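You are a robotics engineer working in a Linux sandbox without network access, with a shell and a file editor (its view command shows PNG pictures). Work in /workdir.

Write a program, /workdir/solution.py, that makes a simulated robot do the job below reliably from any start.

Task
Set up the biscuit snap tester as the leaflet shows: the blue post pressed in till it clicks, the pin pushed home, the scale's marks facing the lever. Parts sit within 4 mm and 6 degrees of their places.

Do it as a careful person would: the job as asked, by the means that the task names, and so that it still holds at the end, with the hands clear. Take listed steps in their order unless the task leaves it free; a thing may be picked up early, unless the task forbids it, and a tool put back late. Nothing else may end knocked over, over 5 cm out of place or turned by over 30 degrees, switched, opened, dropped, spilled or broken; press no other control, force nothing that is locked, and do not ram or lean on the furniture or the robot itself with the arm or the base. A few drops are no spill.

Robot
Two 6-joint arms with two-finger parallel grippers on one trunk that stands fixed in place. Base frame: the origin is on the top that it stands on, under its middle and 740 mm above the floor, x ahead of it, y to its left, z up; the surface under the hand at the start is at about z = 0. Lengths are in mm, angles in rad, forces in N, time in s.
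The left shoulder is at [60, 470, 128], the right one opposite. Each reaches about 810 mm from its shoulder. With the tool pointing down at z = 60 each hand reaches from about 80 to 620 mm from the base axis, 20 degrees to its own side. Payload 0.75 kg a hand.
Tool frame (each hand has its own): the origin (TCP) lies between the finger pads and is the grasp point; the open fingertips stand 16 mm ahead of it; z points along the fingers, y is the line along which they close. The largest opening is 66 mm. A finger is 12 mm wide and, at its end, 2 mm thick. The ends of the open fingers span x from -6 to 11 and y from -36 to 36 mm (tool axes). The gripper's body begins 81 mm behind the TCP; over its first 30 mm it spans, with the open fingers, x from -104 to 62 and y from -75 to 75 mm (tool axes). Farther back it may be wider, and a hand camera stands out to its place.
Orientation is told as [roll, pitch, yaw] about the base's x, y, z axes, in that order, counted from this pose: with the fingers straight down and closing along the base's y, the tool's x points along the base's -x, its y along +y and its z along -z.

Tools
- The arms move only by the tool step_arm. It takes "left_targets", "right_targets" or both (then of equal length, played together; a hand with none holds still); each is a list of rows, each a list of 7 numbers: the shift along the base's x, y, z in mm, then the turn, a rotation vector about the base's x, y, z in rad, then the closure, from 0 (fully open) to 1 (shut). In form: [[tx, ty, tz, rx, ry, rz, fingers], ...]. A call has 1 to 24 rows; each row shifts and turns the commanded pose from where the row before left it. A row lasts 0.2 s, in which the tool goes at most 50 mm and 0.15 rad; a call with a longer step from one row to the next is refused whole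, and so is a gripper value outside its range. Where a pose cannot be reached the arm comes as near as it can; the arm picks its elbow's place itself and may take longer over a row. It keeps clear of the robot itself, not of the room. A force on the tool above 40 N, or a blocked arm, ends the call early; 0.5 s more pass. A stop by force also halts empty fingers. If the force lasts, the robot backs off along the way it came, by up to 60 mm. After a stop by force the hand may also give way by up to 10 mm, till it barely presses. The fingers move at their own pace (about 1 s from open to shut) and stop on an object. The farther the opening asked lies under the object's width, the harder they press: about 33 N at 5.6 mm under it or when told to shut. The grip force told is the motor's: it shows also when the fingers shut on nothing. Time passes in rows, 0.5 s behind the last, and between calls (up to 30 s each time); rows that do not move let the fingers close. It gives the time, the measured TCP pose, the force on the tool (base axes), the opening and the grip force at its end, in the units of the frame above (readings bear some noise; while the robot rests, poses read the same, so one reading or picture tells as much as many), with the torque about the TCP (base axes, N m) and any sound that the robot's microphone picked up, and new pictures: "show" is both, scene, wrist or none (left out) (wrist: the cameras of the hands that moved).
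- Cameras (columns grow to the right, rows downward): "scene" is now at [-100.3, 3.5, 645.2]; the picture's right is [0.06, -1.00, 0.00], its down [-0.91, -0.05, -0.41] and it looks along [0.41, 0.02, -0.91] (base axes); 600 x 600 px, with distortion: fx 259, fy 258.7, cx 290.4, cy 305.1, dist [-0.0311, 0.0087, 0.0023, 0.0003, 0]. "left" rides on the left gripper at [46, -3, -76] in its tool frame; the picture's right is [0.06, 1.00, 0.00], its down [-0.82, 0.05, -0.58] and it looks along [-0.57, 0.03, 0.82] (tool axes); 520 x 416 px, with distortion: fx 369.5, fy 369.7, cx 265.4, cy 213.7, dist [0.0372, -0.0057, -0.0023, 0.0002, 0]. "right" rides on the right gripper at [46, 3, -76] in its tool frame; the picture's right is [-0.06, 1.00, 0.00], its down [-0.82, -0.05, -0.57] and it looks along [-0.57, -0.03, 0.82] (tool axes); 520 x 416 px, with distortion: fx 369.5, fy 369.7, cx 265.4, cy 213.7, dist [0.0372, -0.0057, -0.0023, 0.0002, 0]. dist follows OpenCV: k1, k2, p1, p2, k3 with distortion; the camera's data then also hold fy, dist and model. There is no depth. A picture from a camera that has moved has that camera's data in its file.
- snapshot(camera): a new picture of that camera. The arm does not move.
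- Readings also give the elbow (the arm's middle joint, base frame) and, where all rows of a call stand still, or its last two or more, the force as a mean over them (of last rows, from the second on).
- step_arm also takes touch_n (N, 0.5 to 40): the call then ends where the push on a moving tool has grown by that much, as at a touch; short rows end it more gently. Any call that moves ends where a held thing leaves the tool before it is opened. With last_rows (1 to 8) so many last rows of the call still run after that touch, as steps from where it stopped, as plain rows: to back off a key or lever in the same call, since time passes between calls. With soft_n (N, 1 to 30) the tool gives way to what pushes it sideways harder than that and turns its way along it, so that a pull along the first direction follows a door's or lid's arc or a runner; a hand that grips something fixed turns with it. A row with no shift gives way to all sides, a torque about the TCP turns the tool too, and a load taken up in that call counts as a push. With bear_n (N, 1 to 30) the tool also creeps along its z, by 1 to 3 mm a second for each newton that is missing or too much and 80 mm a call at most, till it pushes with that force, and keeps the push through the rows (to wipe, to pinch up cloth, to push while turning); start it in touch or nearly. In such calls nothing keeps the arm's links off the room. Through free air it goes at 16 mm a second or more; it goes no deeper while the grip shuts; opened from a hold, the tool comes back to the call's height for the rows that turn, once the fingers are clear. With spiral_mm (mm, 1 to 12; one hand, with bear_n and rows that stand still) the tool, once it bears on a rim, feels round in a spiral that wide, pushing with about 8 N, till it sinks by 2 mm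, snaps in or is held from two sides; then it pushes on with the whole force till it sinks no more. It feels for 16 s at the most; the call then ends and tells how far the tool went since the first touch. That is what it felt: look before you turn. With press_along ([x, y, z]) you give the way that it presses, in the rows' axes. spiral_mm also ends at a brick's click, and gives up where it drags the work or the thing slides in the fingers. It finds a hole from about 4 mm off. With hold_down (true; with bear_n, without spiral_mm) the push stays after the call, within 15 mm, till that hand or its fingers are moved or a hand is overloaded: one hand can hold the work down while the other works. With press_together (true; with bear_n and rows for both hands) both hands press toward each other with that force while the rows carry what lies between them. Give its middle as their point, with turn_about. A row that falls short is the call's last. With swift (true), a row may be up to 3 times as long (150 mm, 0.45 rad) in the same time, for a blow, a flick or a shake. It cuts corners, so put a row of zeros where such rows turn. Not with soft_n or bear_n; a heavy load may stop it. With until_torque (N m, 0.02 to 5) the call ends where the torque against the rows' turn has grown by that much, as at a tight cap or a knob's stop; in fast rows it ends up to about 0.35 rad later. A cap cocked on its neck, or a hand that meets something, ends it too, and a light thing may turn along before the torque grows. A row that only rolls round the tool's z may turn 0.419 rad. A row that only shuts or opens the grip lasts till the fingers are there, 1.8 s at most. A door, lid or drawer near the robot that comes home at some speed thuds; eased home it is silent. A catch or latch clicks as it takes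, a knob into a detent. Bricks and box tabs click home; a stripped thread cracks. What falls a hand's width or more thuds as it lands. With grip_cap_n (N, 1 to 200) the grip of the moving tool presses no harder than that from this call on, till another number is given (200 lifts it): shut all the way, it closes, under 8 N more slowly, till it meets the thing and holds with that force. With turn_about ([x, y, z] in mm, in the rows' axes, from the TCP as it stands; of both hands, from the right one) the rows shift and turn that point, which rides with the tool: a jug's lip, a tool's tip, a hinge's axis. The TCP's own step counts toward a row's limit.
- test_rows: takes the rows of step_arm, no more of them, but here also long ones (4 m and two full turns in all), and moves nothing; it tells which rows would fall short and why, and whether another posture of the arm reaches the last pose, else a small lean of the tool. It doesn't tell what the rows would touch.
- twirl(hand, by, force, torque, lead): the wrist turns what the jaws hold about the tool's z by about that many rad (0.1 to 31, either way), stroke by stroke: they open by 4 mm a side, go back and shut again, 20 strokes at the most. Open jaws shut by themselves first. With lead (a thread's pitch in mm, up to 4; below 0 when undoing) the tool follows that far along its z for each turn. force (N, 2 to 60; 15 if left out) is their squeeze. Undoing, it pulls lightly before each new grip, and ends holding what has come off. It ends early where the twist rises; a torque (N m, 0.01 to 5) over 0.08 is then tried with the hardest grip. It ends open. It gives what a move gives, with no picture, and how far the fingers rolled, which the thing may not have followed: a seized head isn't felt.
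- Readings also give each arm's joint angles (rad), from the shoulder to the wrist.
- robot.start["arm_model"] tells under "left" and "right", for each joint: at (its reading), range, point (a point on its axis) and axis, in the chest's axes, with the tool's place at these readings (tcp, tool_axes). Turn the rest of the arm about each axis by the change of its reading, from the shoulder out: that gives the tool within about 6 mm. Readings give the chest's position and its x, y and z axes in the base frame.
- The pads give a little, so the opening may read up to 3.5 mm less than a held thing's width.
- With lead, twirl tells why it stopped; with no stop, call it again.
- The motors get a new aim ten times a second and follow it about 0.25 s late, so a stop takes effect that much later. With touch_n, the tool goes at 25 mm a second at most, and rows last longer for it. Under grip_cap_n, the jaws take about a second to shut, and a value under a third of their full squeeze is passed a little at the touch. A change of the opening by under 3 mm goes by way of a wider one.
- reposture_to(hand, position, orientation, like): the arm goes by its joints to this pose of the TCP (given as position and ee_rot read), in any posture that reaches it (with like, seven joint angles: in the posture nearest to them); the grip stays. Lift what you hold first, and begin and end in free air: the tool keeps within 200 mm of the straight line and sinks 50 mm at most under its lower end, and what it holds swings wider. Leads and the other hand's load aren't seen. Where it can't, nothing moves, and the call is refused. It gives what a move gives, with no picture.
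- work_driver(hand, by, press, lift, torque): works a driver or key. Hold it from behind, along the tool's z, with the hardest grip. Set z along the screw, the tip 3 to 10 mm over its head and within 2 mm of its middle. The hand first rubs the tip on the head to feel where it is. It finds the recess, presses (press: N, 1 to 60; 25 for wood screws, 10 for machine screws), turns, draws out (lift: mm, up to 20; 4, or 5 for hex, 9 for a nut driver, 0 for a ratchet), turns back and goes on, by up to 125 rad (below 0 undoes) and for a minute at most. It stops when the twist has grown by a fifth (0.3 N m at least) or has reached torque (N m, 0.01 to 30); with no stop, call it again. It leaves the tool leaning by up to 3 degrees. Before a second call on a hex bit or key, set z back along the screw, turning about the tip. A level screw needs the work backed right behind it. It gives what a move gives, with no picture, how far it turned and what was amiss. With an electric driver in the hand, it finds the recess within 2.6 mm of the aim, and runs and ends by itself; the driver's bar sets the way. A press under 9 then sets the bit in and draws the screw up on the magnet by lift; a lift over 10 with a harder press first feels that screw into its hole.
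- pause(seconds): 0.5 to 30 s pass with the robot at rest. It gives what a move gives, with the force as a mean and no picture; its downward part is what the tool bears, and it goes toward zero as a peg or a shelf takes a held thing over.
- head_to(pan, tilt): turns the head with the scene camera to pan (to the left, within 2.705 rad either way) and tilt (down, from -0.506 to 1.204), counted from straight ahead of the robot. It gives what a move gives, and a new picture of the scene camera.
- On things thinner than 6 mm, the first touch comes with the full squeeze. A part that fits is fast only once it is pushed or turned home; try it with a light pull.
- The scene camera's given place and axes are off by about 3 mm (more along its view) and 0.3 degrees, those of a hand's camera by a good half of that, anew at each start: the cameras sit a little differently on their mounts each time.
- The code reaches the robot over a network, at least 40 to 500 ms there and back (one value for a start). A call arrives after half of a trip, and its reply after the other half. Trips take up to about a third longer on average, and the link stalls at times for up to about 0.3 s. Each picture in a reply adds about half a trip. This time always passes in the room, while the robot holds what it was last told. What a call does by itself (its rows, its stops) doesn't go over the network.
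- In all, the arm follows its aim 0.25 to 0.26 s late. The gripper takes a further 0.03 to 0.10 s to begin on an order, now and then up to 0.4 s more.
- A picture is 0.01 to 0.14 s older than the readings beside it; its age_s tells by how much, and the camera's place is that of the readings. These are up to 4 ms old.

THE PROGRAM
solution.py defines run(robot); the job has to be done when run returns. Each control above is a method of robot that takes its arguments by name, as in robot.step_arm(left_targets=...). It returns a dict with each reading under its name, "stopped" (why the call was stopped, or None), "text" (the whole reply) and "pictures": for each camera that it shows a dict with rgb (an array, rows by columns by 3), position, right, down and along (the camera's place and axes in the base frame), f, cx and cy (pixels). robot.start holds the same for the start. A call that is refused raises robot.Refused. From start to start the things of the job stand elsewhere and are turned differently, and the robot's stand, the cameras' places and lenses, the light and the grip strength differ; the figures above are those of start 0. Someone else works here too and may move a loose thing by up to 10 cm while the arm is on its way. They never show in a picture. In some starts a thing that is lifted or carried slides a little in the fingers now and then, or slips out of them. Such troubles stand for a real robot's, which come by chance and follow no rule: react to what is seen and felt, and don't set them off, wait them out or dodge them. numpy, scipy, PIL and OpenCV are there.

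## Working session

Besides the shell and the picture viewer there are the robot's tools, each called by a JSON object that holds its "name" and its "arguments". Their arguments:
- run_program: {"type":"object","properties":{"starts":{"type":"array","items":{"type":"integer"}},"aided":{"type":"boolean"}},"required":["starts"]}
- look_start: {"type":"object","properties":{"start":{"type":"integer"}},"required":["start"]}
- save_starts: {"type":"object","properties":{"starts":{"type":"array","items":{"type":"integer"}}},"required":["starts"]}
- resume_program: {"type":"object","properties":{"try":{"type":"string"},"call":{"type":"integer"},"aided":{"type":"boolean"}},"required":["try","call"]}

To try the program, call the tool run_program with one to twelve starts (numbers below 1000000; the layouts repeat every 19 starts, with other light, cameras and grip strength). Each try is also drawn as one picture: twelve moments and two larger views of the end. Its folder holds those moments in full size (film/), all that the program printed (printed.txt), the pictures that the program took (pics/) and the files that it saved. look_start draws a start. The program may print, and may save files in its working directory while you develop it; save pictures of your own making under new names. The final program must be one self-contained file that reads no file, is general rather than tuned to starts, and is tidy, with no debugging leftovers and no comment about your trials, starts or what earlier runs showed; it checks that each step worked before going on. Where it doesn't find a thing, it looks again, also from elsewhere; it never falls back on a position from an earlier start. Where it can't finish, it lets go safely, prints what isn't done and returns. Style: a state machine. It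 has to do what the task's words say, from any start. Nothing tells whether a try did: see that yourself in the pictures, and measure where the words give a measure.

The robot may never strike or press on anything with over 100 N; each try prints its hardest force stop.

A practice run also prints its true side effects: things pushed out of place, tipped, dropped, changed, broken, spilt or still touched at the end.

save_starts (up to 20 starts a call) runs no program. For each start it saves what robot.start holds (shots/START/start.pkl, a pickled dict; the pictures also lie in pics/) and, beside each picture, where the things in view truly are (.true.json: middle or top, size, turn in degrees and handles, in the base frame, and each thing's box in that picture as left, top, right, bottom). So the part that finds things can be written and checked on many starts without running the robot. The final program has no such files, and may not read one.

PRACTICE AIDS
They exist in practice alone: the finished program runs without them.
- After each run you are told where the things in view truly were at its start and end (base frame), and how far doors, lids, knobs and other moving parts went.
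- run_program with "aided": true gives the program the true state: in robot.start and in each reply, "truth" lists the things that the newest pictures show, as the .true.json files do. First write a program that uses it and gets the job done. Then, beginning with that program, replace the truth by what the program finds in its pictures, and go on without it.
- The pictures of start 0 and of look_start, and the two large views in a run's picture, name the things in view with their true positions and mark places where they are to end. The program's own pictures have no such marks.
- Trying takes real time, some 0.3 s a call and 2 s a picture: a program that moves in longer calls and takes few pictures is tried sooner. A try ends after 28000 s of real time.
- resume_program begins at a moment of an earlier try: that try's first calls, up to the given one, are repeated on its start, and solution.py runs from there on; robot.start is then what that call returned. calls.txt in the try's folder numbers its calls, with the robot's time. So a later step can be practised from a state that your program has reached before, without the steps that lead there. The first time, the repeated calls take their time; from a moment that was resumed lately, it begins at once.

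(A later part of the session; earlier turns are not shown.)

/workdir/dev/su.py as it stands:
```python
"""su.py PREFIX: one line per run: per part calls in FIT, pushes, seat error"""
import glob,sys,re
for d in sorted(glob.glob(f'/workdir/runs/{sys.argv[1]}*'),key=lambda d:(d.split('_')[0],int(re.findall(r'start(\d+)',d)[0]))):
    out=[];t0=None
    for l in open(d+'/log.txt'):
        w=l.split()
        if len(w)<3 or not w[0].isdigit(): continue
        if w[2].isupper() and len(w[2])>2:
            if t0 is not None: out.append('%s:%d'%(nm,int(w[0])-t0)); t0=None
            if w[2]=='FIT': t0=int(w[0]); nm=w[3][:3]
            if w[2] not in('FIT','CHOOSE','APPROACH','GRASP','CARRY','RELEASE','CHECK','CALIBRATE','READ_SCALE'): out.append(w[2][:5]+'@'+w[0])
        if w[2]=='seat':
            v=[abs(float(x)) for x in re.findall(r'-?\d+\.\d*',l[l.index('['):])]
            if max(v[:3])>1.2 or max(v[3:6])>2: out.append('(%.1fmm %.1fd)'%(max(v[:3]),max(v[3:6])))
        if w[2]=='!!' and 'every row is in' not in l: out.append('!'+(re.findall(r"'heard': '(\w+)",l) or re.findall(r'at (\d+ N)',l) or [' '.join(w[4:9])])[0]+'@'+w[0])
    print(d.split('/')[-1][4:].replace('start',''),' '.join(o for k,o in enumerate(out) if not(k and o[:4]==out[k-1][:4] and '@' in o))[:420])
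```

{"name": "run_program", "arguments": {"starts": [126,127,128,129,130,131,132,133,134,135,136,137]}}

```text
start 126: the program ran to its end; ended at 1198 s after 468 calls; force stops 0; side effects: none; picture: runs/037_start126/film.png
truly, at the start (base frame, mm): tester base middle [178.0, -11.0, 10.0], turned 93.0 degrees; guide post middle [375.0, 320.0, 43.0], turned -112.0 degrees; biscuit support middle [348.0, 261.0, 23.0], turned 119.0 degrees; biscuit support middle [206.0, 249.0, 23.0], turned -8.0 degrees; crumb cup middle [99.0, 304.0, 14.0], turned -173.0 degrees; scale plate middle [400.0, 500.0, 50.0], turned 123.0 degrees; finger biscuit middle [351.0, 386.0, 19.0], turned -89.0 degrees; lever arm middle [306.0, -353.0, 37.0], turned -80.0 degrees; pivot pin middle [230.0, -296.0, 34.0], turned -80.0 degrees; weight carrier middle [196.0, -385.0, 28.0], turned 51.0 degrees; large weight middle [319.0, 2.0, 6.0], turned 145.0 degrees; medium weight middle [292.0, -127.0, 6.0], turned -101.0 degrees; small weight middle [353.0, -121.0, 5.0], turned -136.0 degrees; pivot post middle [215.0, 331.0, 44.0], turned 45.0 degrees; leaflet middle [570.0, -42.0, 133.0], turned -87.0 degrees; biscuit rest middle [351.0, 386.0, 7.0], turned -89.0 degrees
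truly, at the end (base frame, mm): tester base middle [178.0, -11.0, 10.0], turned 93.0 degrees; guide post middle [175.0, 57.0, 51.0], turned 93.0 degrees; biscuit support middle [147.0, -12.0, 31.0], turned 93.0 degrees; biscuit support middle [209.0, -10.0, 31.0], turned 93.0 degrees; crumb cup middle [178.0, -11.0, 22.0], turned -88.0 degrees; scale plate middle [129.0, 104.0, 58.0], turned 93.0 degrees; finger biscuit middle [176.0, -11.0, 53.0], turned -87.0 degrees; lever arm middle [178.0, -24.0, 74.0], turned 93.0 degrees; pivot pin middle [189.0, -126.0, 81.0], turned 93.0 degrees; weight carrier middle [172.0, 106.0, 105.0], turned 71.0 degrees; large weight middle [172.0, 106.0, 97.0], turned -8.0 degrees; medium weight middle [172.0, 106.0, 109.0], turned 141.0 degrees; small weight middle [171.0, 106.0, 120.0], turned -47.0 degrees; pivot post middle [183.0, -126.0, 52.0], turned 92.0 degrees; lever holder middle [271.0, -356.0, 20.0], turned -80.0 degrees; biscuit rest middle [351.0, 386.0, 7.0], turned -89.0 degrees
The tester is set up.
calls 468 pics 90 sim 1197.5 cpu 192 real 1780

start 127: the program ran to its end; ended at 948 s after 358 calls; force stops 0; side effects: bt pan is still touched; picture: runs/037_start127/film.png
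truly, at the start (base frame, mm): tester base middle [314.0, -30.0, 10.0], turned -88.0 degrees; guide post middle [290.0, 183.0, 43.0], turned -67.0 degrees; biscuit support middle [439.0, 248.0, 23.0], turned -13.0 degrees; biscuit support middle [383.0, 228.0, 23.0], turned -55.0 degrees; crumb cup middle [21.0, 293.0, 14.0], turned 6.0 degrees; scale plate middle [439.0, -16.0, 50.0], turned -156.0 degrees; finger biscuit middle [395.0, 347.0, 19.0], turned -96.0 degrees; lever arm middle [288.0, -358.0, 37.0], turned -73.0 degrees; pivot pin middle [206.0, -311.0, 34.0], turned -73.0 degrees; weight carrier middle [199.0, -460.0, 28.0], turned 113.0 degrees; large weight middle [152.0, -89.0, 6.0], turned -47.0 degrees; medium weight middle [547.0, -224.0, 6.0], turned 125.0 degrees; small weight middle [167.0, -162.0, 5.0], turned 92.0 degrees; pivot post middle [220.0, 246.0, 44.0], turned 111.0 degrees; leaflet middle [605.0, 76.0, 133.0], turned -93.0 degrees; biscuit rest middle [395.0, 347.0, 7.0], turned -96.0 degrees
truly, at the end (base frame, mm): tester base middle [314.0, -30.0, 10.0], turned -88.0 degrees; guide post middle [317.0, -98.0, 51.0], turned -88.0 degrees; biscuit support middle [283.0, -32.0, 31.0], turned 92.0 degrees; biscuit support middle [345.0, -29.0, 31.0], turned 92.0 degrees; crumb cup middle [314.0, -30.0, 22.0], turned -88.0 degrees; scale plate middle [363.0, -146.0, 58.0], turned -87.0 degrees; finger biscuit middle [314.0, -31.0, 54.0], turned -87.0 degrees; lever arm middle [314.0, -19.0, 74.0], turned -88.0 degrees; pivot pin middle [305.0, 84.0, 80.0], turned -87.0 degrees; weight carrier middle [180.0, -460.0, 28.0], turned 122.0 degrees; large weight middle [152.0, -89.0, 6.0], turned -47.0 degrees; medium weight middle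 [547.0, -224.0, 6.0], turned 125.0 degrees; small weight middle [167.0, -162.0, 5.0], turned 92.0 degrees; pivot post middle [310.0, 85.0, 52.0], turned 93.0 degrees; lever holder middle [254.0, -365.0, 20.0], turned -73.0 degrees; biscuit rest middle [395.0, 347.0, 7.0], turned -96.0 degrees
Not done: carrier, large, medium, small
calls 358 pics 88 sim 948.1 cpu 290 real 1645

start 128: the program ran to its end; ended at 1301 s after 590 calls; force stops 0; side effects: none; picture: runs/037_start128/film.png
truly, at the start (base frame, mm): tester base middle [363.0, 45.0, 10.0], turned 110.0 degrees; guide post middle [203.0, 175.0, 43.0], turned -71.0 degrees; biscuit support middle [287.0, 298.0, 23.0], turned 132.0 degrees; biscuit support middle [385.0, 253.0, 23.0], turned -65.0 degrees; crumb cup middle [220.0, 369.0, 14.0], turned -83.0 degrees; scale plate middle [74.0, 307.0, 50.0], turned -169.0 degrees; finger biscuit middle [448.0, 384.0, 19.0], turned -96.0 degrees; lever arm middle [382.0, -339.0, 37.0], turned -88.0 degrees; pivot pin middle [314.0, -272.0, 34.0], turned -88.0 degrees; weight carrier middle [230.0, -249.0, 30.0], turned -22.0 degrees; large weight middle [194.0, -21.0, 6.0], turned -53.0 degrees; medium weight middle [467.0, -290.0, 6.0], turned 68.0 degrees; small weight middle [106.0, 41.0, 5.0], turned 146.0 degrees; pivot post middle [457.0, 250.0, 44.0], turned 28.0 degrees; leaflet middle [594.0, 23.0, 133.0], turned -88.0 degrees; biscuit rest middle [448.0, 384.0, 7.0], turned -96.0 degrees
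truly, at the end (base frame, mm): tester base middle [363.0, 45.0, 10.0], turned 110.0 degrees; guide post middle [340.0, 109.0, 51.0], turned -70.0 degrees; biscuit support middle [334.0, 34.0, 31.0], turned -70.0 degrees; crumb cup middle [363.0, 45.0, 22.0], turned 110.0 degrees; scale plate middle [281.0, 140.0, 58.0], turned 109.0 degrees; finger biscuit middle [363.0, 43.0, 53.0], turned -70.0 degrees; lever arm middle [367.0, 34.0, 74.0], turned 110.0 degrees; pivot pin middle [408.0, -61.0, 81.0], turned 110.0 degrees; weight carrier middle [322.0, 155.0, 105.0], turned 137.0 degrees; large weight middle [322.0, 155.0, 97.0], turned 68.0 degrees; medium weight middle [322.0, 155.0, 109.0], turned -127.0 degrees; small weight middle [321.0, 155.0, 120.0], turned 79.0 degrees; pivot post middle [403.0, -63.0, 52.0], turned -70.0 degrees; lever holder middle [347.0, -336.0, 20.0], turned -88.0 degrees; biscuit rest middle [448.0, 384.0, 7.0], turned -96.0 degrees
The tester is set up.
calls 590 pics 107 sim 1301.2 cpu 266 real 2172

start 129: the program ran to its end; ended at 1273 s after 474 calls; force stops 0; side effects: none; picture: runs/037_start129/film.png
truly, at the start (base frame, mm): tester base middle [285.0, -48.0, 10.0], turned -91.0 degrees; guide post middle [323.0, 221.0, 43.0], turned -125.0 degrees; biscuit support middle [224.0, 172.0, 23.0], turned -124.0 degrees; biscuit support middle [208.0, 388.0, 23.0], turned 76.0 degrees; crumb cup middle [431.0, 212.0, 14.0], turned 58.0 degrees; scale plate middle [485.0, 363.0, 50.0], turned -148.0 degrees; finger biscuit middle [307.0, 357.0, 19.0], turned -100.0 degrees; lever arm middle [446.0, -383.0, 37.0], turned -99.0 degrees; pivot pin middle [392.0, -304.0, 34.0], turned -99.0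 degrees; weight carrier middle [200.0, -466.0, 30.0], turned -44.0 degrees; large weight middle [129.0, -91.0, 6.0], turned 82.0 degrees; medium weight middle [404.0, -24.0, 6.0], turned -86.0 degrees; small weight middle [169.0, -194.0, 5.0], turned -143.0 degrees; pivot post middle [199.0, 453.0, 44.0], turned 9.0 degrees; biscuit rest middle [307.0, 357.0, 7.0], turned -100.0 degrees; leaflet middle [597.0, -15.0, 133.0], turned -91.0 degrees
truly, at the end (base frame, mm): tester base middle [285.0, -48.0, 10.0], turned -91.0 degrees; guide post middle [284.0, -116.0, 51.0], turned -91.0 degrees; biscuit support middle [254.0, -47.0, 30.0], turned 89.0 degrees; biscuit support middle [317.0, -48.0, 31.0], turned -91.0 degrees; crumb cup middle [286.0, -48.0, 22.0], turned 89.0 degrees; scale plate middle [327.0, -166.0, 58.0], turned -91.0 degrees; finger biscuit middle [285.0, -47.0, 53.0], turned -91.0 degrees; lever arm middle [285.0, -36.0, 74.0], turned -91.0 degrees; pivot pin middle [282.0, 68.0, 81.0], turned -92.0 degrees; weight carrier middle [283.0, -167.0, 105.0], turned -141.0 degrees; large weight middle [283.0, -167.0, 97.0], turned -159.0 degrees; medium weight middle [283.0, -167.0, 109.0], turned -43.0 degrees; small weight middle [283.0, -167.0, 120.0], turned 43.0 degrees; pivot post middle [288.0, 67.0, 52.0], turned -91.0 degrees; biscuit rest middle [307.0, 357.0, 7.0], turned -100.0 degrees; lever holder middle [411.0, -374.0, 20.0], turned -99.0 degrees
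The tester is set up.
calls 474 pics 96 sim 1272.5 cpu 289 real 2218

start 130: the program ran to its end; ended at 1061 s after 472 calls; force stops 0; side effects: none; picture: runs/037_start130/film.png
truly, at the start (base frame, mm): tester base middle [264.0, 38.0, 10.0], turned -93.0 degrees; guide post middle [224.0, 252.0, 43.0], turned -63.0 degrees; biscuit support middle [417.0, 107.0, 23.0], turned 60.0 degrees; biscuit support middle [226.0, 355.0, 23.0], turned -150.0 degrees; crumb cup middle [42.0, 286.0, 14.0], turned 110.0 degrees; scale plate middle [362.0, 219.0, 50.0], turned 106.0 degrees; finger biscuit middle [436.0, 330.0, 19.0], turned -72.0 degrees; lever arm middle [423.0, -346.0, 37.0], turned -107.0 degrees; pivot pin middle [380.0, -261.0, 34.0], turned -107.0 degrees; weight carrier middle [326.0, -443.0, 28.0], turned 9.0 degrees; large weight middle [415.0, -95.0, 6.0], turned 171.0 degrees; medium weight middle [79.0, -202.0, 6.0], turned 4.0 degrees; small weight middle [233.0, -155.0, 5.0], turned 98.0 degrees; pivot post middle [414.0, 4.0, 44.0], turned 50.0 degrees; lever holder middle [391.0, -332.0, 20.0], turned -107.0 degrees; biscuit rest middle [436.0, 330.0, 7.0], turned -72.0 degrees
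truly, at the end (base frame, mm): tester base middle [265.0, 38.0, 10.0], turned -93.0 degrees; guide post middle [261.0, -30.0, 51.0], turned -93.0 degrees; biscuit support middle [234.0, 39.0, 30.0], turned -93.0 degrees; crumb cup middle [265.0, 38.0, 22.0], turned 87.0 degrees; scale plate middle [303.0, -82.0, 58.0], turned -93.0 degrees; finger biscuit middle [265.0, 38.0, 53.0], turned -92.0 degrees; lever arm middle [264.0, 49.0, 74.0], turned -93.0 degrees; pivot pin middle [264.0, 153.0, 81.0], turned -92.0 degrees; weight carrier middle [258.0, -81.0, 105.0], turned -87.0 degrees; large weight middle [258.0, -81.0, 97.0], turned 75.0 degrees; medium weight middle [258.0, -81.0, 109.0], turned -31.0 degrees; small weight middle [258.0, -81.0, 120.0], turned -74.0 degrees; pivot post middle [270.0, 153.0, 52.0], turned -93.0 degrees; lever holder middle [391.0, -332.0, 20.0], turned -107.0 degrees; biscuit rest middle [436.0, 330.0, 7.0], turned -72.0 degrees
The tester is set up.
calls 472 pics 105 sim 1060.5 cpu 254 real 1735

start 131: the program ran to its end; ended at 1034 s after 448 calls; force stops 0; side effects: none; picture: runs/037_start131/film.png
truly, at the start (base frame, mm): tester base middle [220.0, 136.0, 10.0], turned -98.0 degrees; guide post middle [373.0, 383.0, 43.0], turned -61.0 degrees; biscuit support middle [206.0, 485.0, 23.0], turned 146.0 degrees; biscuit support middle [374.0, 160.0, 23.0], turned -141.0 degrees; crumb cup middle [577.0, 453.0, 14.0], turned 63.0 degrees; scale plate middle [41.0, 318.0, 50.0], turned -62.0 degrees; finger biscuit middle [404.0, 462.0, 19.0], turned -65.0 degrees; lever arm middle [356.0, -179.0, 37.0], turned -89.0 degrees; pivot pin middle [288.0, -112.0, 34.0], turned -89.0 degrees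; weight carrier middle [203.0, -389.0, 30.0], turned 28.0 degrees; large weight middle [398.0, 20.0, 6.0], turned -70.0 degrees; medium weight middle [163.0, -303.0, 6.0], turned -5.0 degrees; small weight middle [204.0, -127.0, 5.0], turned -48.0 degrees; pivot post middle [251.0, 385.0, 44.0], turned 167.0 degrees; leaflet middle [592.0, 158.0, 133.0], turned -89.0 degrees; lever holder middle [320.0, -176.0, 20.0], turned -89.0 degrees
truly, at the end (base frame, mm): tester base middle [220.0, 136.0, 10.0], turned -98.0 degrees; guide post middle [211.0, 68.0, 51.0], turned 82.0 degrees; biscuit support middle [251.0, 132.0, 31.0], turned 83.0 degrees; biscuit support middle [189.0, 141.0, 31.0], turned -98.0 degrees; crumb cup middle [220.0, 136.0, 22.0], turned 82.0 degrees; scale plate middle [248.0, 14.0, 58.0], turned -98.0 degrees; finger biscuit middle [219.0, 136.0, 53.0], turned -98.0 degrees; lever arm middle [221.0, 147.0, 74.0], turned -98.0 degrees; pivot pin middle [230.0, 250.0, 81.0], turned -97.0 degrees; weight carrier middle [204.0, 18.0, 105.0], turned -125.0 degrees; large weight middle [204.0, 18.0, 97.0], turned -50.0 degrees; medium weight middle [204.0, 17.0, 109.0], turned 153.0 degrees; small weight middle [204.0, 17.0, 120.0], turned 32.0 degrees; pivot post middle [236.0, 250.0, 52.0], turned 82.0 degrees; biscuit rest middle [405.0, 462.0, 7.0], turned -65.0 degrees; lever holder middle [320.0, -176.0, 20.0], turned -89.0 degrees
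The tester is set up.
calls 448 pics 85 sim 1033.9 cpu 214 real 1672

start 132: the program ran to its end; ended at 1109 s after 451 calls; force stops 0; side effects: none; picture: runs/037_start132/film.png
truly, at the start (base frame, mm): tester base middle [277.0, 16.0, 10.0], turned -85.0 degrees; guide post middle [389.0, 331.0, 43.0], turned -114.0 degrees; biscuit support middle [482.0, 272.0, 23.0], turned 43.0 degrees; biscuit support middle [120.0, 71.0, 23.0], turned -74.0 degrees; crumb cup middle [161.0, 235.0, 14.0], turned 124.0 degrees; scale plate middle [434.0, 59.0, 50.0], turned -73.0 degrees; finger biscuit middle [365.0, 405.0, 19.0], turned -92.0 degrees; lever arm middle [418.0, -357.0, 37.0], turned -87.0 degrees; pivot pin middle [348.0, -293.0, 34.0], turned -87.0 degrees; weight carrier middle [308.0, -204.0, 30.0], turned 106.0 degrees; large weight middle [405.0, -124.0, 6.0], turned 61.0 degrees; medium weight middle [213.0, -232.0, 6.0], turned -70.0 degrees; small weight middle [423.0, -5.0, 5.0], turned -12.0 degrees; pivot post middle [480.0, 370.0, 44.0], turned -161.0 degrees; leaflet middle [589.0, -91.0, 133.0], turned -96.0 degrees; biscuit rest middle [365.0, 405.0, 7.0], turned -92.0 degrees
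truly, at the end (base frame, mm): tester base middle [277.0, 16.0, 10.0], turned -85.0 degrees; guide post middle [282.0, -51.0, 51.0], turned -86.0 degrees; biscuit support middle [246.0, 14.0, 30.0], turned 95.0 degrees; crumb cup middle [277.0, 16.0, 22.0], turned 95.0 degrees; scale plate middle [330.0, -98.0, 58.0], turned -85.0 degrees; finger biscuit middle [276.0, 16.0, 53.0], turned -85.0 degrees; lever arm middle [276.0, 27.0, 74.0], turned -86.0 degrees; pivot pin middle [262.0, 130.0, 81.0], turned -85.0 degrees; weight carrier middle [285.0, -102.0, 105.0], turned 113.0 degrees; large weight middle [285.0, -102.0, 97.0], turned 79.0 degrees; medium weight middle [285.0, -102.0, 109.0], turned -162.0 degrees; small weight middle [285.0, -103.0, 120.0], turned 122.0 degrees; pivot post middle [268.0, 131.0, 52.0], turned -85.0 degrees; biscuit rest middle [365.0, 405.0, 7.0], turned -92.0 degrees; lever holder middle [383.0, -356.0, 20.0], turned -87.0 degrees
The tester is set up.
calls 451 pics 90 sim 1109.1 cpu 213 real 1732

start 133: the program ran to its end; ended at 1096 s after 435 calls; force stops 0; side effects: none; picture: runs/037_start133/film.png
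truly, at the start (base frame, mm): tester base middle [142.0, 114.0, 10.0], turned -90.0 degrees; guide post middle [254.0, 361.0, 43.0], turned -101.0 degrees; biscuit support middle [394.0, 80.0, 23.0], turned 74.0 degrees; biscuit support middle [20.0, 326.0, 23.0], turned -27.0 degrees; crumb cup middle [319.0, 475.0, 14.0], turned -33.0 degrees; scale plate middle [357.0, 176.0, 50.0], turned -26.0 degrees; finger biscuit middle [448.0, 392.0, 19.0], turned -118.0 degrees; lever arm middle [362.0, -353.0, 37.0], turned -91.0 degrees; pivot pin middle [297.0, -284.0, 34.0], turned -91.0 degrees; weight carrier middle [585.0, -231.0, 30.0], turned -54.0 degrees; large weight middle [294.0, 31.0, 6.0], turned 49.0 degrees; medium weight middle [250.0, -148.0, 6.0], turned 94.0 degrees; small weight middle [314.0, -88.0, 5.0], turned 36.0 degrees; pivot post middle [409.0, 307.0, 44.0], turned -92.0 degrees; biscuit rest middle [448.0, 392.0, 7.0], turned -118.0 degrees; leaflet middle [603.0, 78.0, 133.0], turned -93.0 degrees
truly, at the end (base frame, mm): tester base middle [142.0, 114.0, 10.0], turned -90.0 degrees; guide post middle [142.0, 46.0, 51.0], turned 90.0 degrees; biscuit support middle [172.0, 114.0, 31.0], turned 90.0 degrees; biscuit support middle [111.0, 115.0, 31.0], turned 90.0 degrees; crumb cup middle [142.0, 114.0, 22.0], turned 90.0 degrees; scale plate middle [185.0, -4.0, 58.0], turned -90.0 degrees; finger biscuit middle [141.0, 113.0, 53.0], turned 90.0 degrees; lever arm middle [142.0, 125.0, 74.0], turned -91.0 degrees; pivot pin middle [137.0, 229.0, 81.0], turned -91.0 degrees; weight carrier middle [141.0, -4.0, 105.0], turned -11.0 degrees; large weight middle [140.0, -4.0, 97.0], turned 62.0 degrees; medium weight middle [141.0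, -5.0, 109.0], turned 106.0 degrees; small weight middle [141.0, -5.0, 120.0], turned -38.0 degrees; pivot post middle [143.0, 229.0, 52.0], turned 90.0 degrees; lever holder middle [327.0, -349.0, 20.0], turned -91.0 degrees; biscuit rest middle [448.0, 392.0, 7.0], turned -118.0 degrees
The tester is set up.
calls 435 pics 89 sim 1096.3 cpu 232 real 1738

start 134: the program ran to its end; ended at 1532 s after 569 calls; force stops 0; side effects: none; picture: runs/037_start134/film.png
truly, at the start (base frame, mm): tester base middle [294.0, 111.0, 10.0], turned -144.0 degrees; guide post middle [373.0, 427.0, 43.0], turned -85.0 degrees; biscuit support middle [212.0, 560.0, 23.0], turned -114.0 degrees; biscuit support middle [609.0, 464.0, 23.0], turned -92.0 degrees; crumb cup middle [216.0, 351.0, 14.0], turned 144.0 degrees; scale plate middle [461.0, 482.0, 50.0], turned -108.0 degrees; finger biscuit middle [366.0, 543.0, 19.0], turned -85.0 degrees; lever arm middle [441.0, -241.0, 37.0], turned -83.0 degrees; pivot pin middle [368.0, -181.0, 34.0], turned -83.0 degrees; weight carrier middle [341.0, -416.0, 30.0], turned -168.0 degrees; large weight middle [221.0, -99.0, 6.0], turned -57.0 degrees; medium weight middle [114.0, -120.0, 6.0], turned -8.0 degrees; small weight middle [126.0, -317.0, 5.0], turned -62.0 degrees; pivot post middle [404.0, 287.0, 44.0], turned 0.0 degrees; lever holder middle [406.0, -242.0, 20.0], turned -83.0 degrees; leaflet middle [604.0, 112.0, 133.0], turned -90.0 degrees
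truly, at the end (base frame, mm): tester base middle [294.0, 111.0, 10.0], turned -144.0 degrees; guide post middle [239.0, 70.0, 51.0], turned 36.0 degrees; biscuit support middle [275.0, 136.0, 31.0], turned 36.0 degrees; biscuit support middle [312.0, 86.0, 31.0], turned -144.0 degrees; crumb cup middle [294.0, 111.0, 22.0], turned 36.0 degrees; scale plate middle [224.0, 6.0, 58.0], turned -144.0 degrees; finger biscuit middle [293.0, 110.0, 53.0], turned -144.0 degrees; lever arm middle [303.0, 117.0, 74.0], turned -144.0 degrees; pivot pin middle [383.0, 183.0, 81.0], turned -143.0 degrees; weight carrier middle [198.0, 39.0, 105.0], turned -157.0 degrees; large weight middle [198.0, 39.0, 97.0], turned -47.0 degrees; medium weight middle [198.0, 39.0, 109.0], turned -97.0 degrees; small weight middle [91.0, -376.0, 5.0], turned -58.0 degrees; pivot post middle [386.0, 179.0, 52.0], turned -144.0 degrees; biscuit rest middle [366.0, 543.0, 7.0], turned -85.0 degrees; lever holder middle [406.0, -242.0, 20.0], turned -83.0 degrees
Not done: small
calls 569 pics 124 sim 1531.9 cpu 531 real 2813

start 135: the program ran to its end; ended at 1016 s after 465 calls; force stops 0; side effects: none; picture: runs/037_start135/film.png
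truly, at the start (base frame, mm): tester base middle [225.0, -64.0, 10.0], turned -97.0 degrees; guide post middle [297.0, 243.0, 43.0], turned -63.0 degrees; biscuit support middle [356.0, 68.0, 23.0], turned 83.0 degrees; biscuit support middle [425.0, 457.0, 23.0], turned 5.0 degrees; crumb cup middle [141.0, 298.0, 14.0], turned 89.0 degrees; scale plate middle [193.0, 159.0, 50.0], turned -179.0 degrees; finger biscuit middle [341.0, 374.0, 19.0], turned -77.0 degrees; lever arm middle [369.0, -376.0, 37.0], turned -77.0 degrees; pivot pin middle [289.0, -324.0, 34.0], turned -77.0 degrees; weight carrier middle [403.0, -13.0, 30.0], turned -30.0 degrees; large weight middle [176.0, -349.0, 6.0], turned 82.0 degrees; medium weight middle [514.0, -325.0, 6.0], turned 16.0 degrees; small weight middle [575.0, -246.0, 5.0], turned 171.0 degrees; pivot post middle [275.0, 181.0, 44.0], turned -10.0 degrees; leaflet middle [574.0, 119.0, 133.0], turned -85.0 degrees; biscuit rest middle [341.0, 374.0, 7.0], turned -77.0 degrees
truly, at the end (base frame, mm): tester base middle [225.0, -64.0, 10.0], turned -97.0 degrees; guide post middle [217.0, -131.0, 51.0], turned -97.0 degrees; biscuit support middle [256.0, -67.0, 31.0], turned 83.0 degrees; biscuit support middle [194.0, -60.0, 31.0], turned 83.0 degrees; crumb cup middle [226.0, -64.0, 22.0], turned -97.0 degrees; scale plate middle [255.0, -186.0, 58.0], turned -97.0 degrees; finger biscuit middle [225.0, -63.0, 53.0], turned -97.0 degrees; lever arm middle [227.0, -52.0, 74.0], turned -97.0 degrees; pivot pin middle [234.0, 51.0, 81.0], turned -97.0 degrees; weight carrier middle [210.0, -181.0, 105.0], turned -22.0 degrees; large weight middle [210.0, -182.0, 97.0], turned 137.0 degrees; medium weight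 middle [210.0, -182.0, 109.0], turned 121.0 degrees; small weight middle [210.0, -182.0, 120.0], turned 163.0 degrees; pivot post middle [239.0, 51.0, 52.0], turned 83.0 degrees; lever holder middle [334.0, -381.0, 20.0], turned -77.0 degrees; biscuit rest middle [341.0, 374.0, 7.0], turned -77.0 degrees
The tester is set up.
calls 465 pics 94 sim 1015.5 cpu 228 real 1667

start 136: the program ran to its end; ended at 1178 s after 499 calls; force stops 0; side effects: none; picture: runs/037_start136/film.png
truly, at the start (base frame, mm): tester base middle [205.0, 48.0, 10.0], turned 109.0 degrees; guide post middle [219.0, 288.0, 43.0], turned -127.0 degrees; biscuit support middle [369.0, 2.0, 23.0], turned 70.0 degrees; biscuit support middle [57.0, 263.0, 23.0], turned -65.0 degrees; crumb cup middle [325.0, 561.0, 14.0], turned -153.0 degrees; scale plate middle [250.0, 557.0, 50.0], turned 62.0 degrees; finger biscuit middle [260.0, 445.0, 19.0], turned -99.0 degrees; lever arm middle [354.0, -315.0, 37.0], turned -92.0 degrees; pivot pin middle [291.0, -244.0, 34.0], turned -92.0 degrees; weight carrier middle [111.0, -326.0, 30.0], turned 136.0 degrees; large weight middle [452.0, -261.0, 6.0], turned 29.0 degrees; medium weight middle [152.0, -163.0, 6.0], turned 134.0 degrees; small weight middle [209.0, -153.0, 5.0], turned -6.0 degrees; pivot post middle [360.0, 323.0, 44.0], turned -17.0 degrees; leaflet middle [523.0, 12.0, 133.0], turned -82.0 degrees; biscuit rest middle [260.0, 445.0, 7.0], turned -99.0 degrees
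truly, at the end (base frame, mm): tester base middle [205.0, 48.0, 10.0], turned 109.0 degrees; guide post middle [184.0, 113.0, 51.0], turned -71.0 degrees; biscuit support middle [176.0, 38.0, 31.0], turned -71.0 degrees; biscuit support middle [235.0, 59.0, 30.0], turned -71.0 degrees; crumb cup middle [205.0, 48.0, 22.0], turned 109.0 degrees; scale plate middle [126.0, 146.0, 58.0], turned 109.0 degrees; finger biscuit middle [206.0, 49.0, 53.0], turned 108.0 degrees; lever arm middle [209.0, 37.0, 74.0], turned 109.0 degrees; pivot pin middle [247.0, -59.0, 81.0], turned 109.0 degrees; weight carrier middle [167.0, 160.0, 105.0], turned -32.0 degrees; large weight middle [167.0, 160.0, 97.0], turned 22.0 degrees; medium weight middle [167.0, 160.0, 109.0], turned -8.0 degrees; small weight middle [167.0, 160.0, 120.0], turned 67.0 degrees; pivot post middle [242.0, -61.0, 52.0], turned -71.0 degrees; biscuit rest middle [260.0, 445.0, 7.0], turned -99.0 degrees; lever holder middle [320.0, -310.0, 20.0], turned -92.0 degrees
The tester is set up.
calls 499 pics 96 sim 1177.4 cpu 231 real 1857

start 137: the program ran to its end; ended at 1046 s after 455 calls; force stops 0; side effects: none; picture: runs/037_start137/film.png
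truly, at the start (base frame, mm): tester base middle [323.0, 7.0, 10.0], turned -103.0 degrees; guide post middle [329.0, 262.0, 43.0], turned -127.0 degrees; biscuit support middle [415.0, 285.0, 23.0], turned 172.0 degrees; biscuit support middle [77.0, 269.0, 23.0], turned -139.0 degrees; crumb cup middle [197.0, 318.0, 14.0], turned -134.0 degrees; scale plate middle [341.0, 321.0, 50.0], turned -139.0 degrees; finger biscuit middle [327.0, 451.0, 19.0], turned -77.0 degrees; lever arm middle [465.0, -352.0, 37.0], turned -115.0 degrees; pivot pin middle [434.0, -262.0, 34.0], turned -115.0 degrees; weight carrier middle [139.0, -253.0, 30.0], turned -10.0 degrees; large weight middle [166.0, -98.0, 6.0], turned -151.0 degrees; medium weight middle [215.0, -218.0, 6.0], turned -132.0 degrees; small weight middle [80.0, -93.0, 5.0], turned 60.0 degrees; pivot post middle [478.0, 326.0, 44.0], turned 81.0 degrees; leaflet middle [550.0, 21.0, 133.0], turned -95.0 degrees; biscuit rest middle [327.0, 451.0, 7.0], turned -77.0 degrees
truly, at the end (base frame, mm): tester base middle [323.0, 7.0, 10.0], turned -103.0 degrees; guide post middle [307.0, -59.0, 51.0], turned 77.0 degrees; biscuit support middle [353.0, 0.0, 31.0], turned 77.0 degrees; biscuit support middle [292.0, 14.0, 30.0], turned 77.0 degrees; crumb cup middle [323.0, 6.0, 22.0], turned 77.0 degrees; scale plate middle [338.0, -118.0, 58.0], turned -103.0 degrees; finger biscuit middle [322.0, 7.0, 53.0], turned -103.0 degrees; lever arm middle [325.0, 18.0, 74.0], turned -103.0 degrees; pivot pin middle [344.0, 120.0, 81.0], turned -104.0 degrees; weight carrier middle [294.0, -109.0, 105.0], turned -99.0 degrees; large weight middle [294.0, -109.0, 97.0], turned 58.0 degrees; medium weight middle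 [294.0, -109.0, 109.0], turned -119.0 degrees; small weight middle [294.0, -110.0, 120.0], turned 28.0 degrees; pivot post middle [349.0, 119.0, 52.0], turned -103.0 degrees; biscuit rest middle [327.0, 451.0, 7.0], turned -77.0 degrees; lever holder middle [435.0, -334.0, 20.0], turned -115.0 degrees
The tester is set up.
calls 455 pics 91 sim 1045.9 cpu 199 real 1704
```

```bash
cd /workdir && rm -rf runs/037*/pics; cp -r src /tmp/src_037; python3 dev/su.py 037; cat dev/lp; wc -l runs/037_start127/log.txt runs/037_start134/log.txt
```

```text
126 SURVE@0 cup:12 sup:9 sup:12 gui:14 !snap@153 piv:11 bis:7 lev:14 pin:20 sca:9 SET_D@306 car:9 lar:27 med:25 sma:9 FINIS@464
127 SURVE@0 SEEK@7 cup:10 sup:10 sup:8 gui:14 !snap@188 piv:12 bis:7 lev:16 pin:17 sca:9 !stopped in row 7 (right@331 RECOV@331 SEEK@334 SURVE@337 SEEK@340 FINIS@354
128 SURVE@0 cup:10 sup:9 sup:11 gui:9 !snap@146 piv:12 bis:6 !pop@209 lev:54 (1.9mm 0.5d) PRESS@255 !snap@261 SET_D@273 pin:46 sca:12 SET_D@401 !None {'left hand would fall@411 car:13 lar:22 SET_D@504 med:17 sma:13 FINIS@586
129 SURVE@0 cup:10 sup:10 sup:10 gui:11 !snap@154 piv:10 bis:11 lev:15 pin:24 SET_D@288 sca:9 !None {'right hand would fall@326 car:9 lar:16 med:17 SEEK@431 sma:15 FINIS@470
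130 SURVE@0 SEEK@7 cup:10 sup:8 sup:10 gui:11 !snap@194 piv:9 bis:5 lev:15 pin:17 sca:10 car:8 SEEK@359 lar:21 med:14 sma:15 FINIS@467
131 SURVE@0 cup:11 sup:9 sup:10 gui:12 !snap@147 piv:9 bis:5 lev:16 pin:18 sca:9 car:9 lar:19 med:17 sma:23 FINIS@444
132 SURVE@0 cup:10 sup:11 sup:9 gui:13 !snap@145 piv:12 bis:4 lev:32 pin:26 sca:11 car:9 lar:26 med:14 sma:12 FINIS@446
133 SURVE@0 cup:9 sup:10 sup:10 gui:9 !snap@139 piv:9 bis:5 lev:12 SET_D@214 pin:20 sca:11 car:9 lar:20 med:16 sma:12 FINIS@431
134 SURVE@0 cup:8 sup:7 sup:8 gui:9 !snap@148 piv:11 bis:5 !stopped in row 8 (right@193 RECOV@193 SEEK@196 SET_D@226 !stopped in row 1 (left@249 RECOV@249 SEEK@252 lev:18 (6.0mm 1.1d) lev:2 SET_D@322 pin:17 sca:11 car:9 lar:30 med:17 SEEK@525 SURVE@527 SEEK@533 FINIS@565
135 SURVE@0 cup:13 sup:10 sup:10 gui:10 !snap@155 piv:9 bis:7 lev:15 (1.7mm 1.6d) lev:1 pin:18 sca:9 car:9 lar:25 SEEK@393 med:18 sma:11 FINIS@461
136 SURVE@0 SEEK@14 SURVE@16 cup:10 sup:11 sup:9 gui:9 !snap@152 piv:11 bis:5 lev:15 pin:24 sca:13 SET_D@314 car:10 SET_D@366 !None {'left hand would fall@376 lar:19 (0.6mm 2.4d) med:14 sma:24 FINIS@494
137 SURVE@0 cup:9 sup:9 sup:10 gui:11 !snap@150 piv:14 bis:4 lev:18 pin:25 SET_D@275 sca:11 car:9 lar:22 med:15 sma:10 FINIS@451
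#!/bin/bash
# short log: no joint columns
/workdir/dev/lg "$@" | sed -E 's/push \[[^]]*\] miss \[[^]]*\] F \[[^]]*\] at/push/; s/ sur / s/; s/ len / l/; s/ sc / /; s/see#/#/; s/ calls / c /'
   594 runs/037_start127/log.txt
  1135 runs/037_start134/log.txt
  1729 total
```

View /workdir/runs/037_start127/film.png

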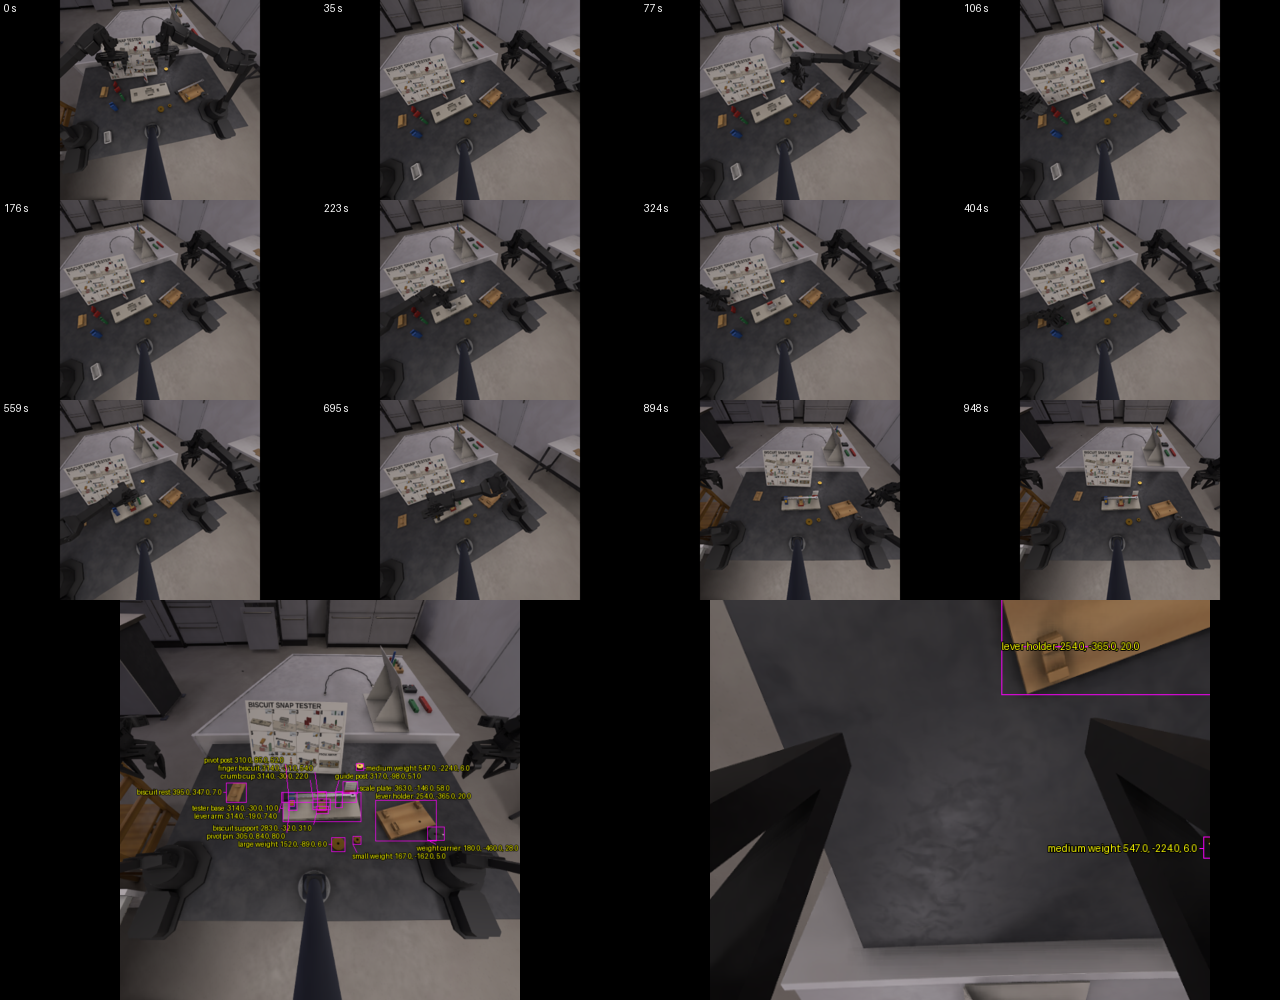

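```bash
cd /workdir && dev/lp 037_start127 316 358 | cut -c1-230 | head -120
```

```text
316 open 20.0 20.0
318 CHECK scale right
319 #281 p76 base+ .84 s3 l1348 [.6 .3 1 .2 -.2 0]
319 #282 p76 guide .82 s2 l466 [-.8 -.3 .5 0 -.2 -.2]
319 #283 p76 base .89 s2 l911 [.5 .2 -.9 -.1 -.2 0]
319 #284 p76 scale .83 s0 l562 [-.2 -.1 -.3 .1 .2 0]
319 seat [-.1 -.1 -.1 .2 .2 0]
319 CHOOSE scale right
320 !! test_rows None {'every row is in reach': ''} []
320 plan carrier right w 8 lean -16 cost 7.0 [197.3 -459 36.5] spot [70 -245 0]
320 APPROACH carrier right
322 #286 p77 carrier .84 s2 l636 [-.1 .3 -.6 .5 -.1 0]
322 #288 p77 holder .81 s0 l800 [-.4 -.4 .2 -.1 0 .1]
323 !! test_rows None {'every row is in reach': ''} []
323 plan carrier right w 8 lean -16 cost 7.0 [197.4 -459 36.5] spot [70 -245 0]
323 GRASP carrier right
325 trim 1 c 1.0 [2.4 0 -5.6 -.1 .2 0] -> [.2 .1 -.6 -.1 0 0]
327 #289 p78 carrier .88 s1 l474 [-.2 .4 .1 -.2 0 0]
328 trim 1 c 1.0 [2.5 .3 -4.6 .1 -.3 .1] -> [.8 .1 .1 0 .4 .1]
329 shut 6.5 32.0
330 CARRY carrier right
331 !! step_arm stopped in row 7 (right hand): the held thing left the tool; the commanded pose is now the measured one {'stopped in row 7 (right hand)': 'the held thing left the tool; the commanded pose is now the measured one'} 
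331 RECOVER carrier right
333 open 10.2 10.1
334 SEEK carrier right
337 search p79 carrier False .68 up .93
337 SURVEY carrier right
340 search p80 carrier True .71 [188 -460.4 1.6] up .92
340 CHOOSE carrier right
340 SEEK carrier right
342 search p81 carrier False .66 up .92
342 CHOOSE carrier right
342 SEEK carrier right
344 search p82 carrier False .65 up .92
344 CHOOSE carrier right
344 SEEK carrier right
346 search p83 carrier True .82 [192.6 -458.2 1.9] up .88
346 CHOOSE carrier right
346 SEEK carrier right
348 search p84 carrier True .76 [192.6 -458 1.9] up .88
348 CHOOSE carrier right
348 SEEK carrier right
350 search p85 carrier True .76 [193.5 -457.9 1.9] up .88
350 CHOOSE carrier right
350 SEEK carrier right
352 search p86 carrier True .76 [193.6 -458 1.9] up .88
352 CHOOSE carrier right
352 SEEK carrier right
354 search p87 carrier True .76 [193.6 -457.7 1.9] up .88
354 CHOOSE carrier right
354 FINISH carrier right
355 open 76.1 66.1
356 open 75.8 65.8
```

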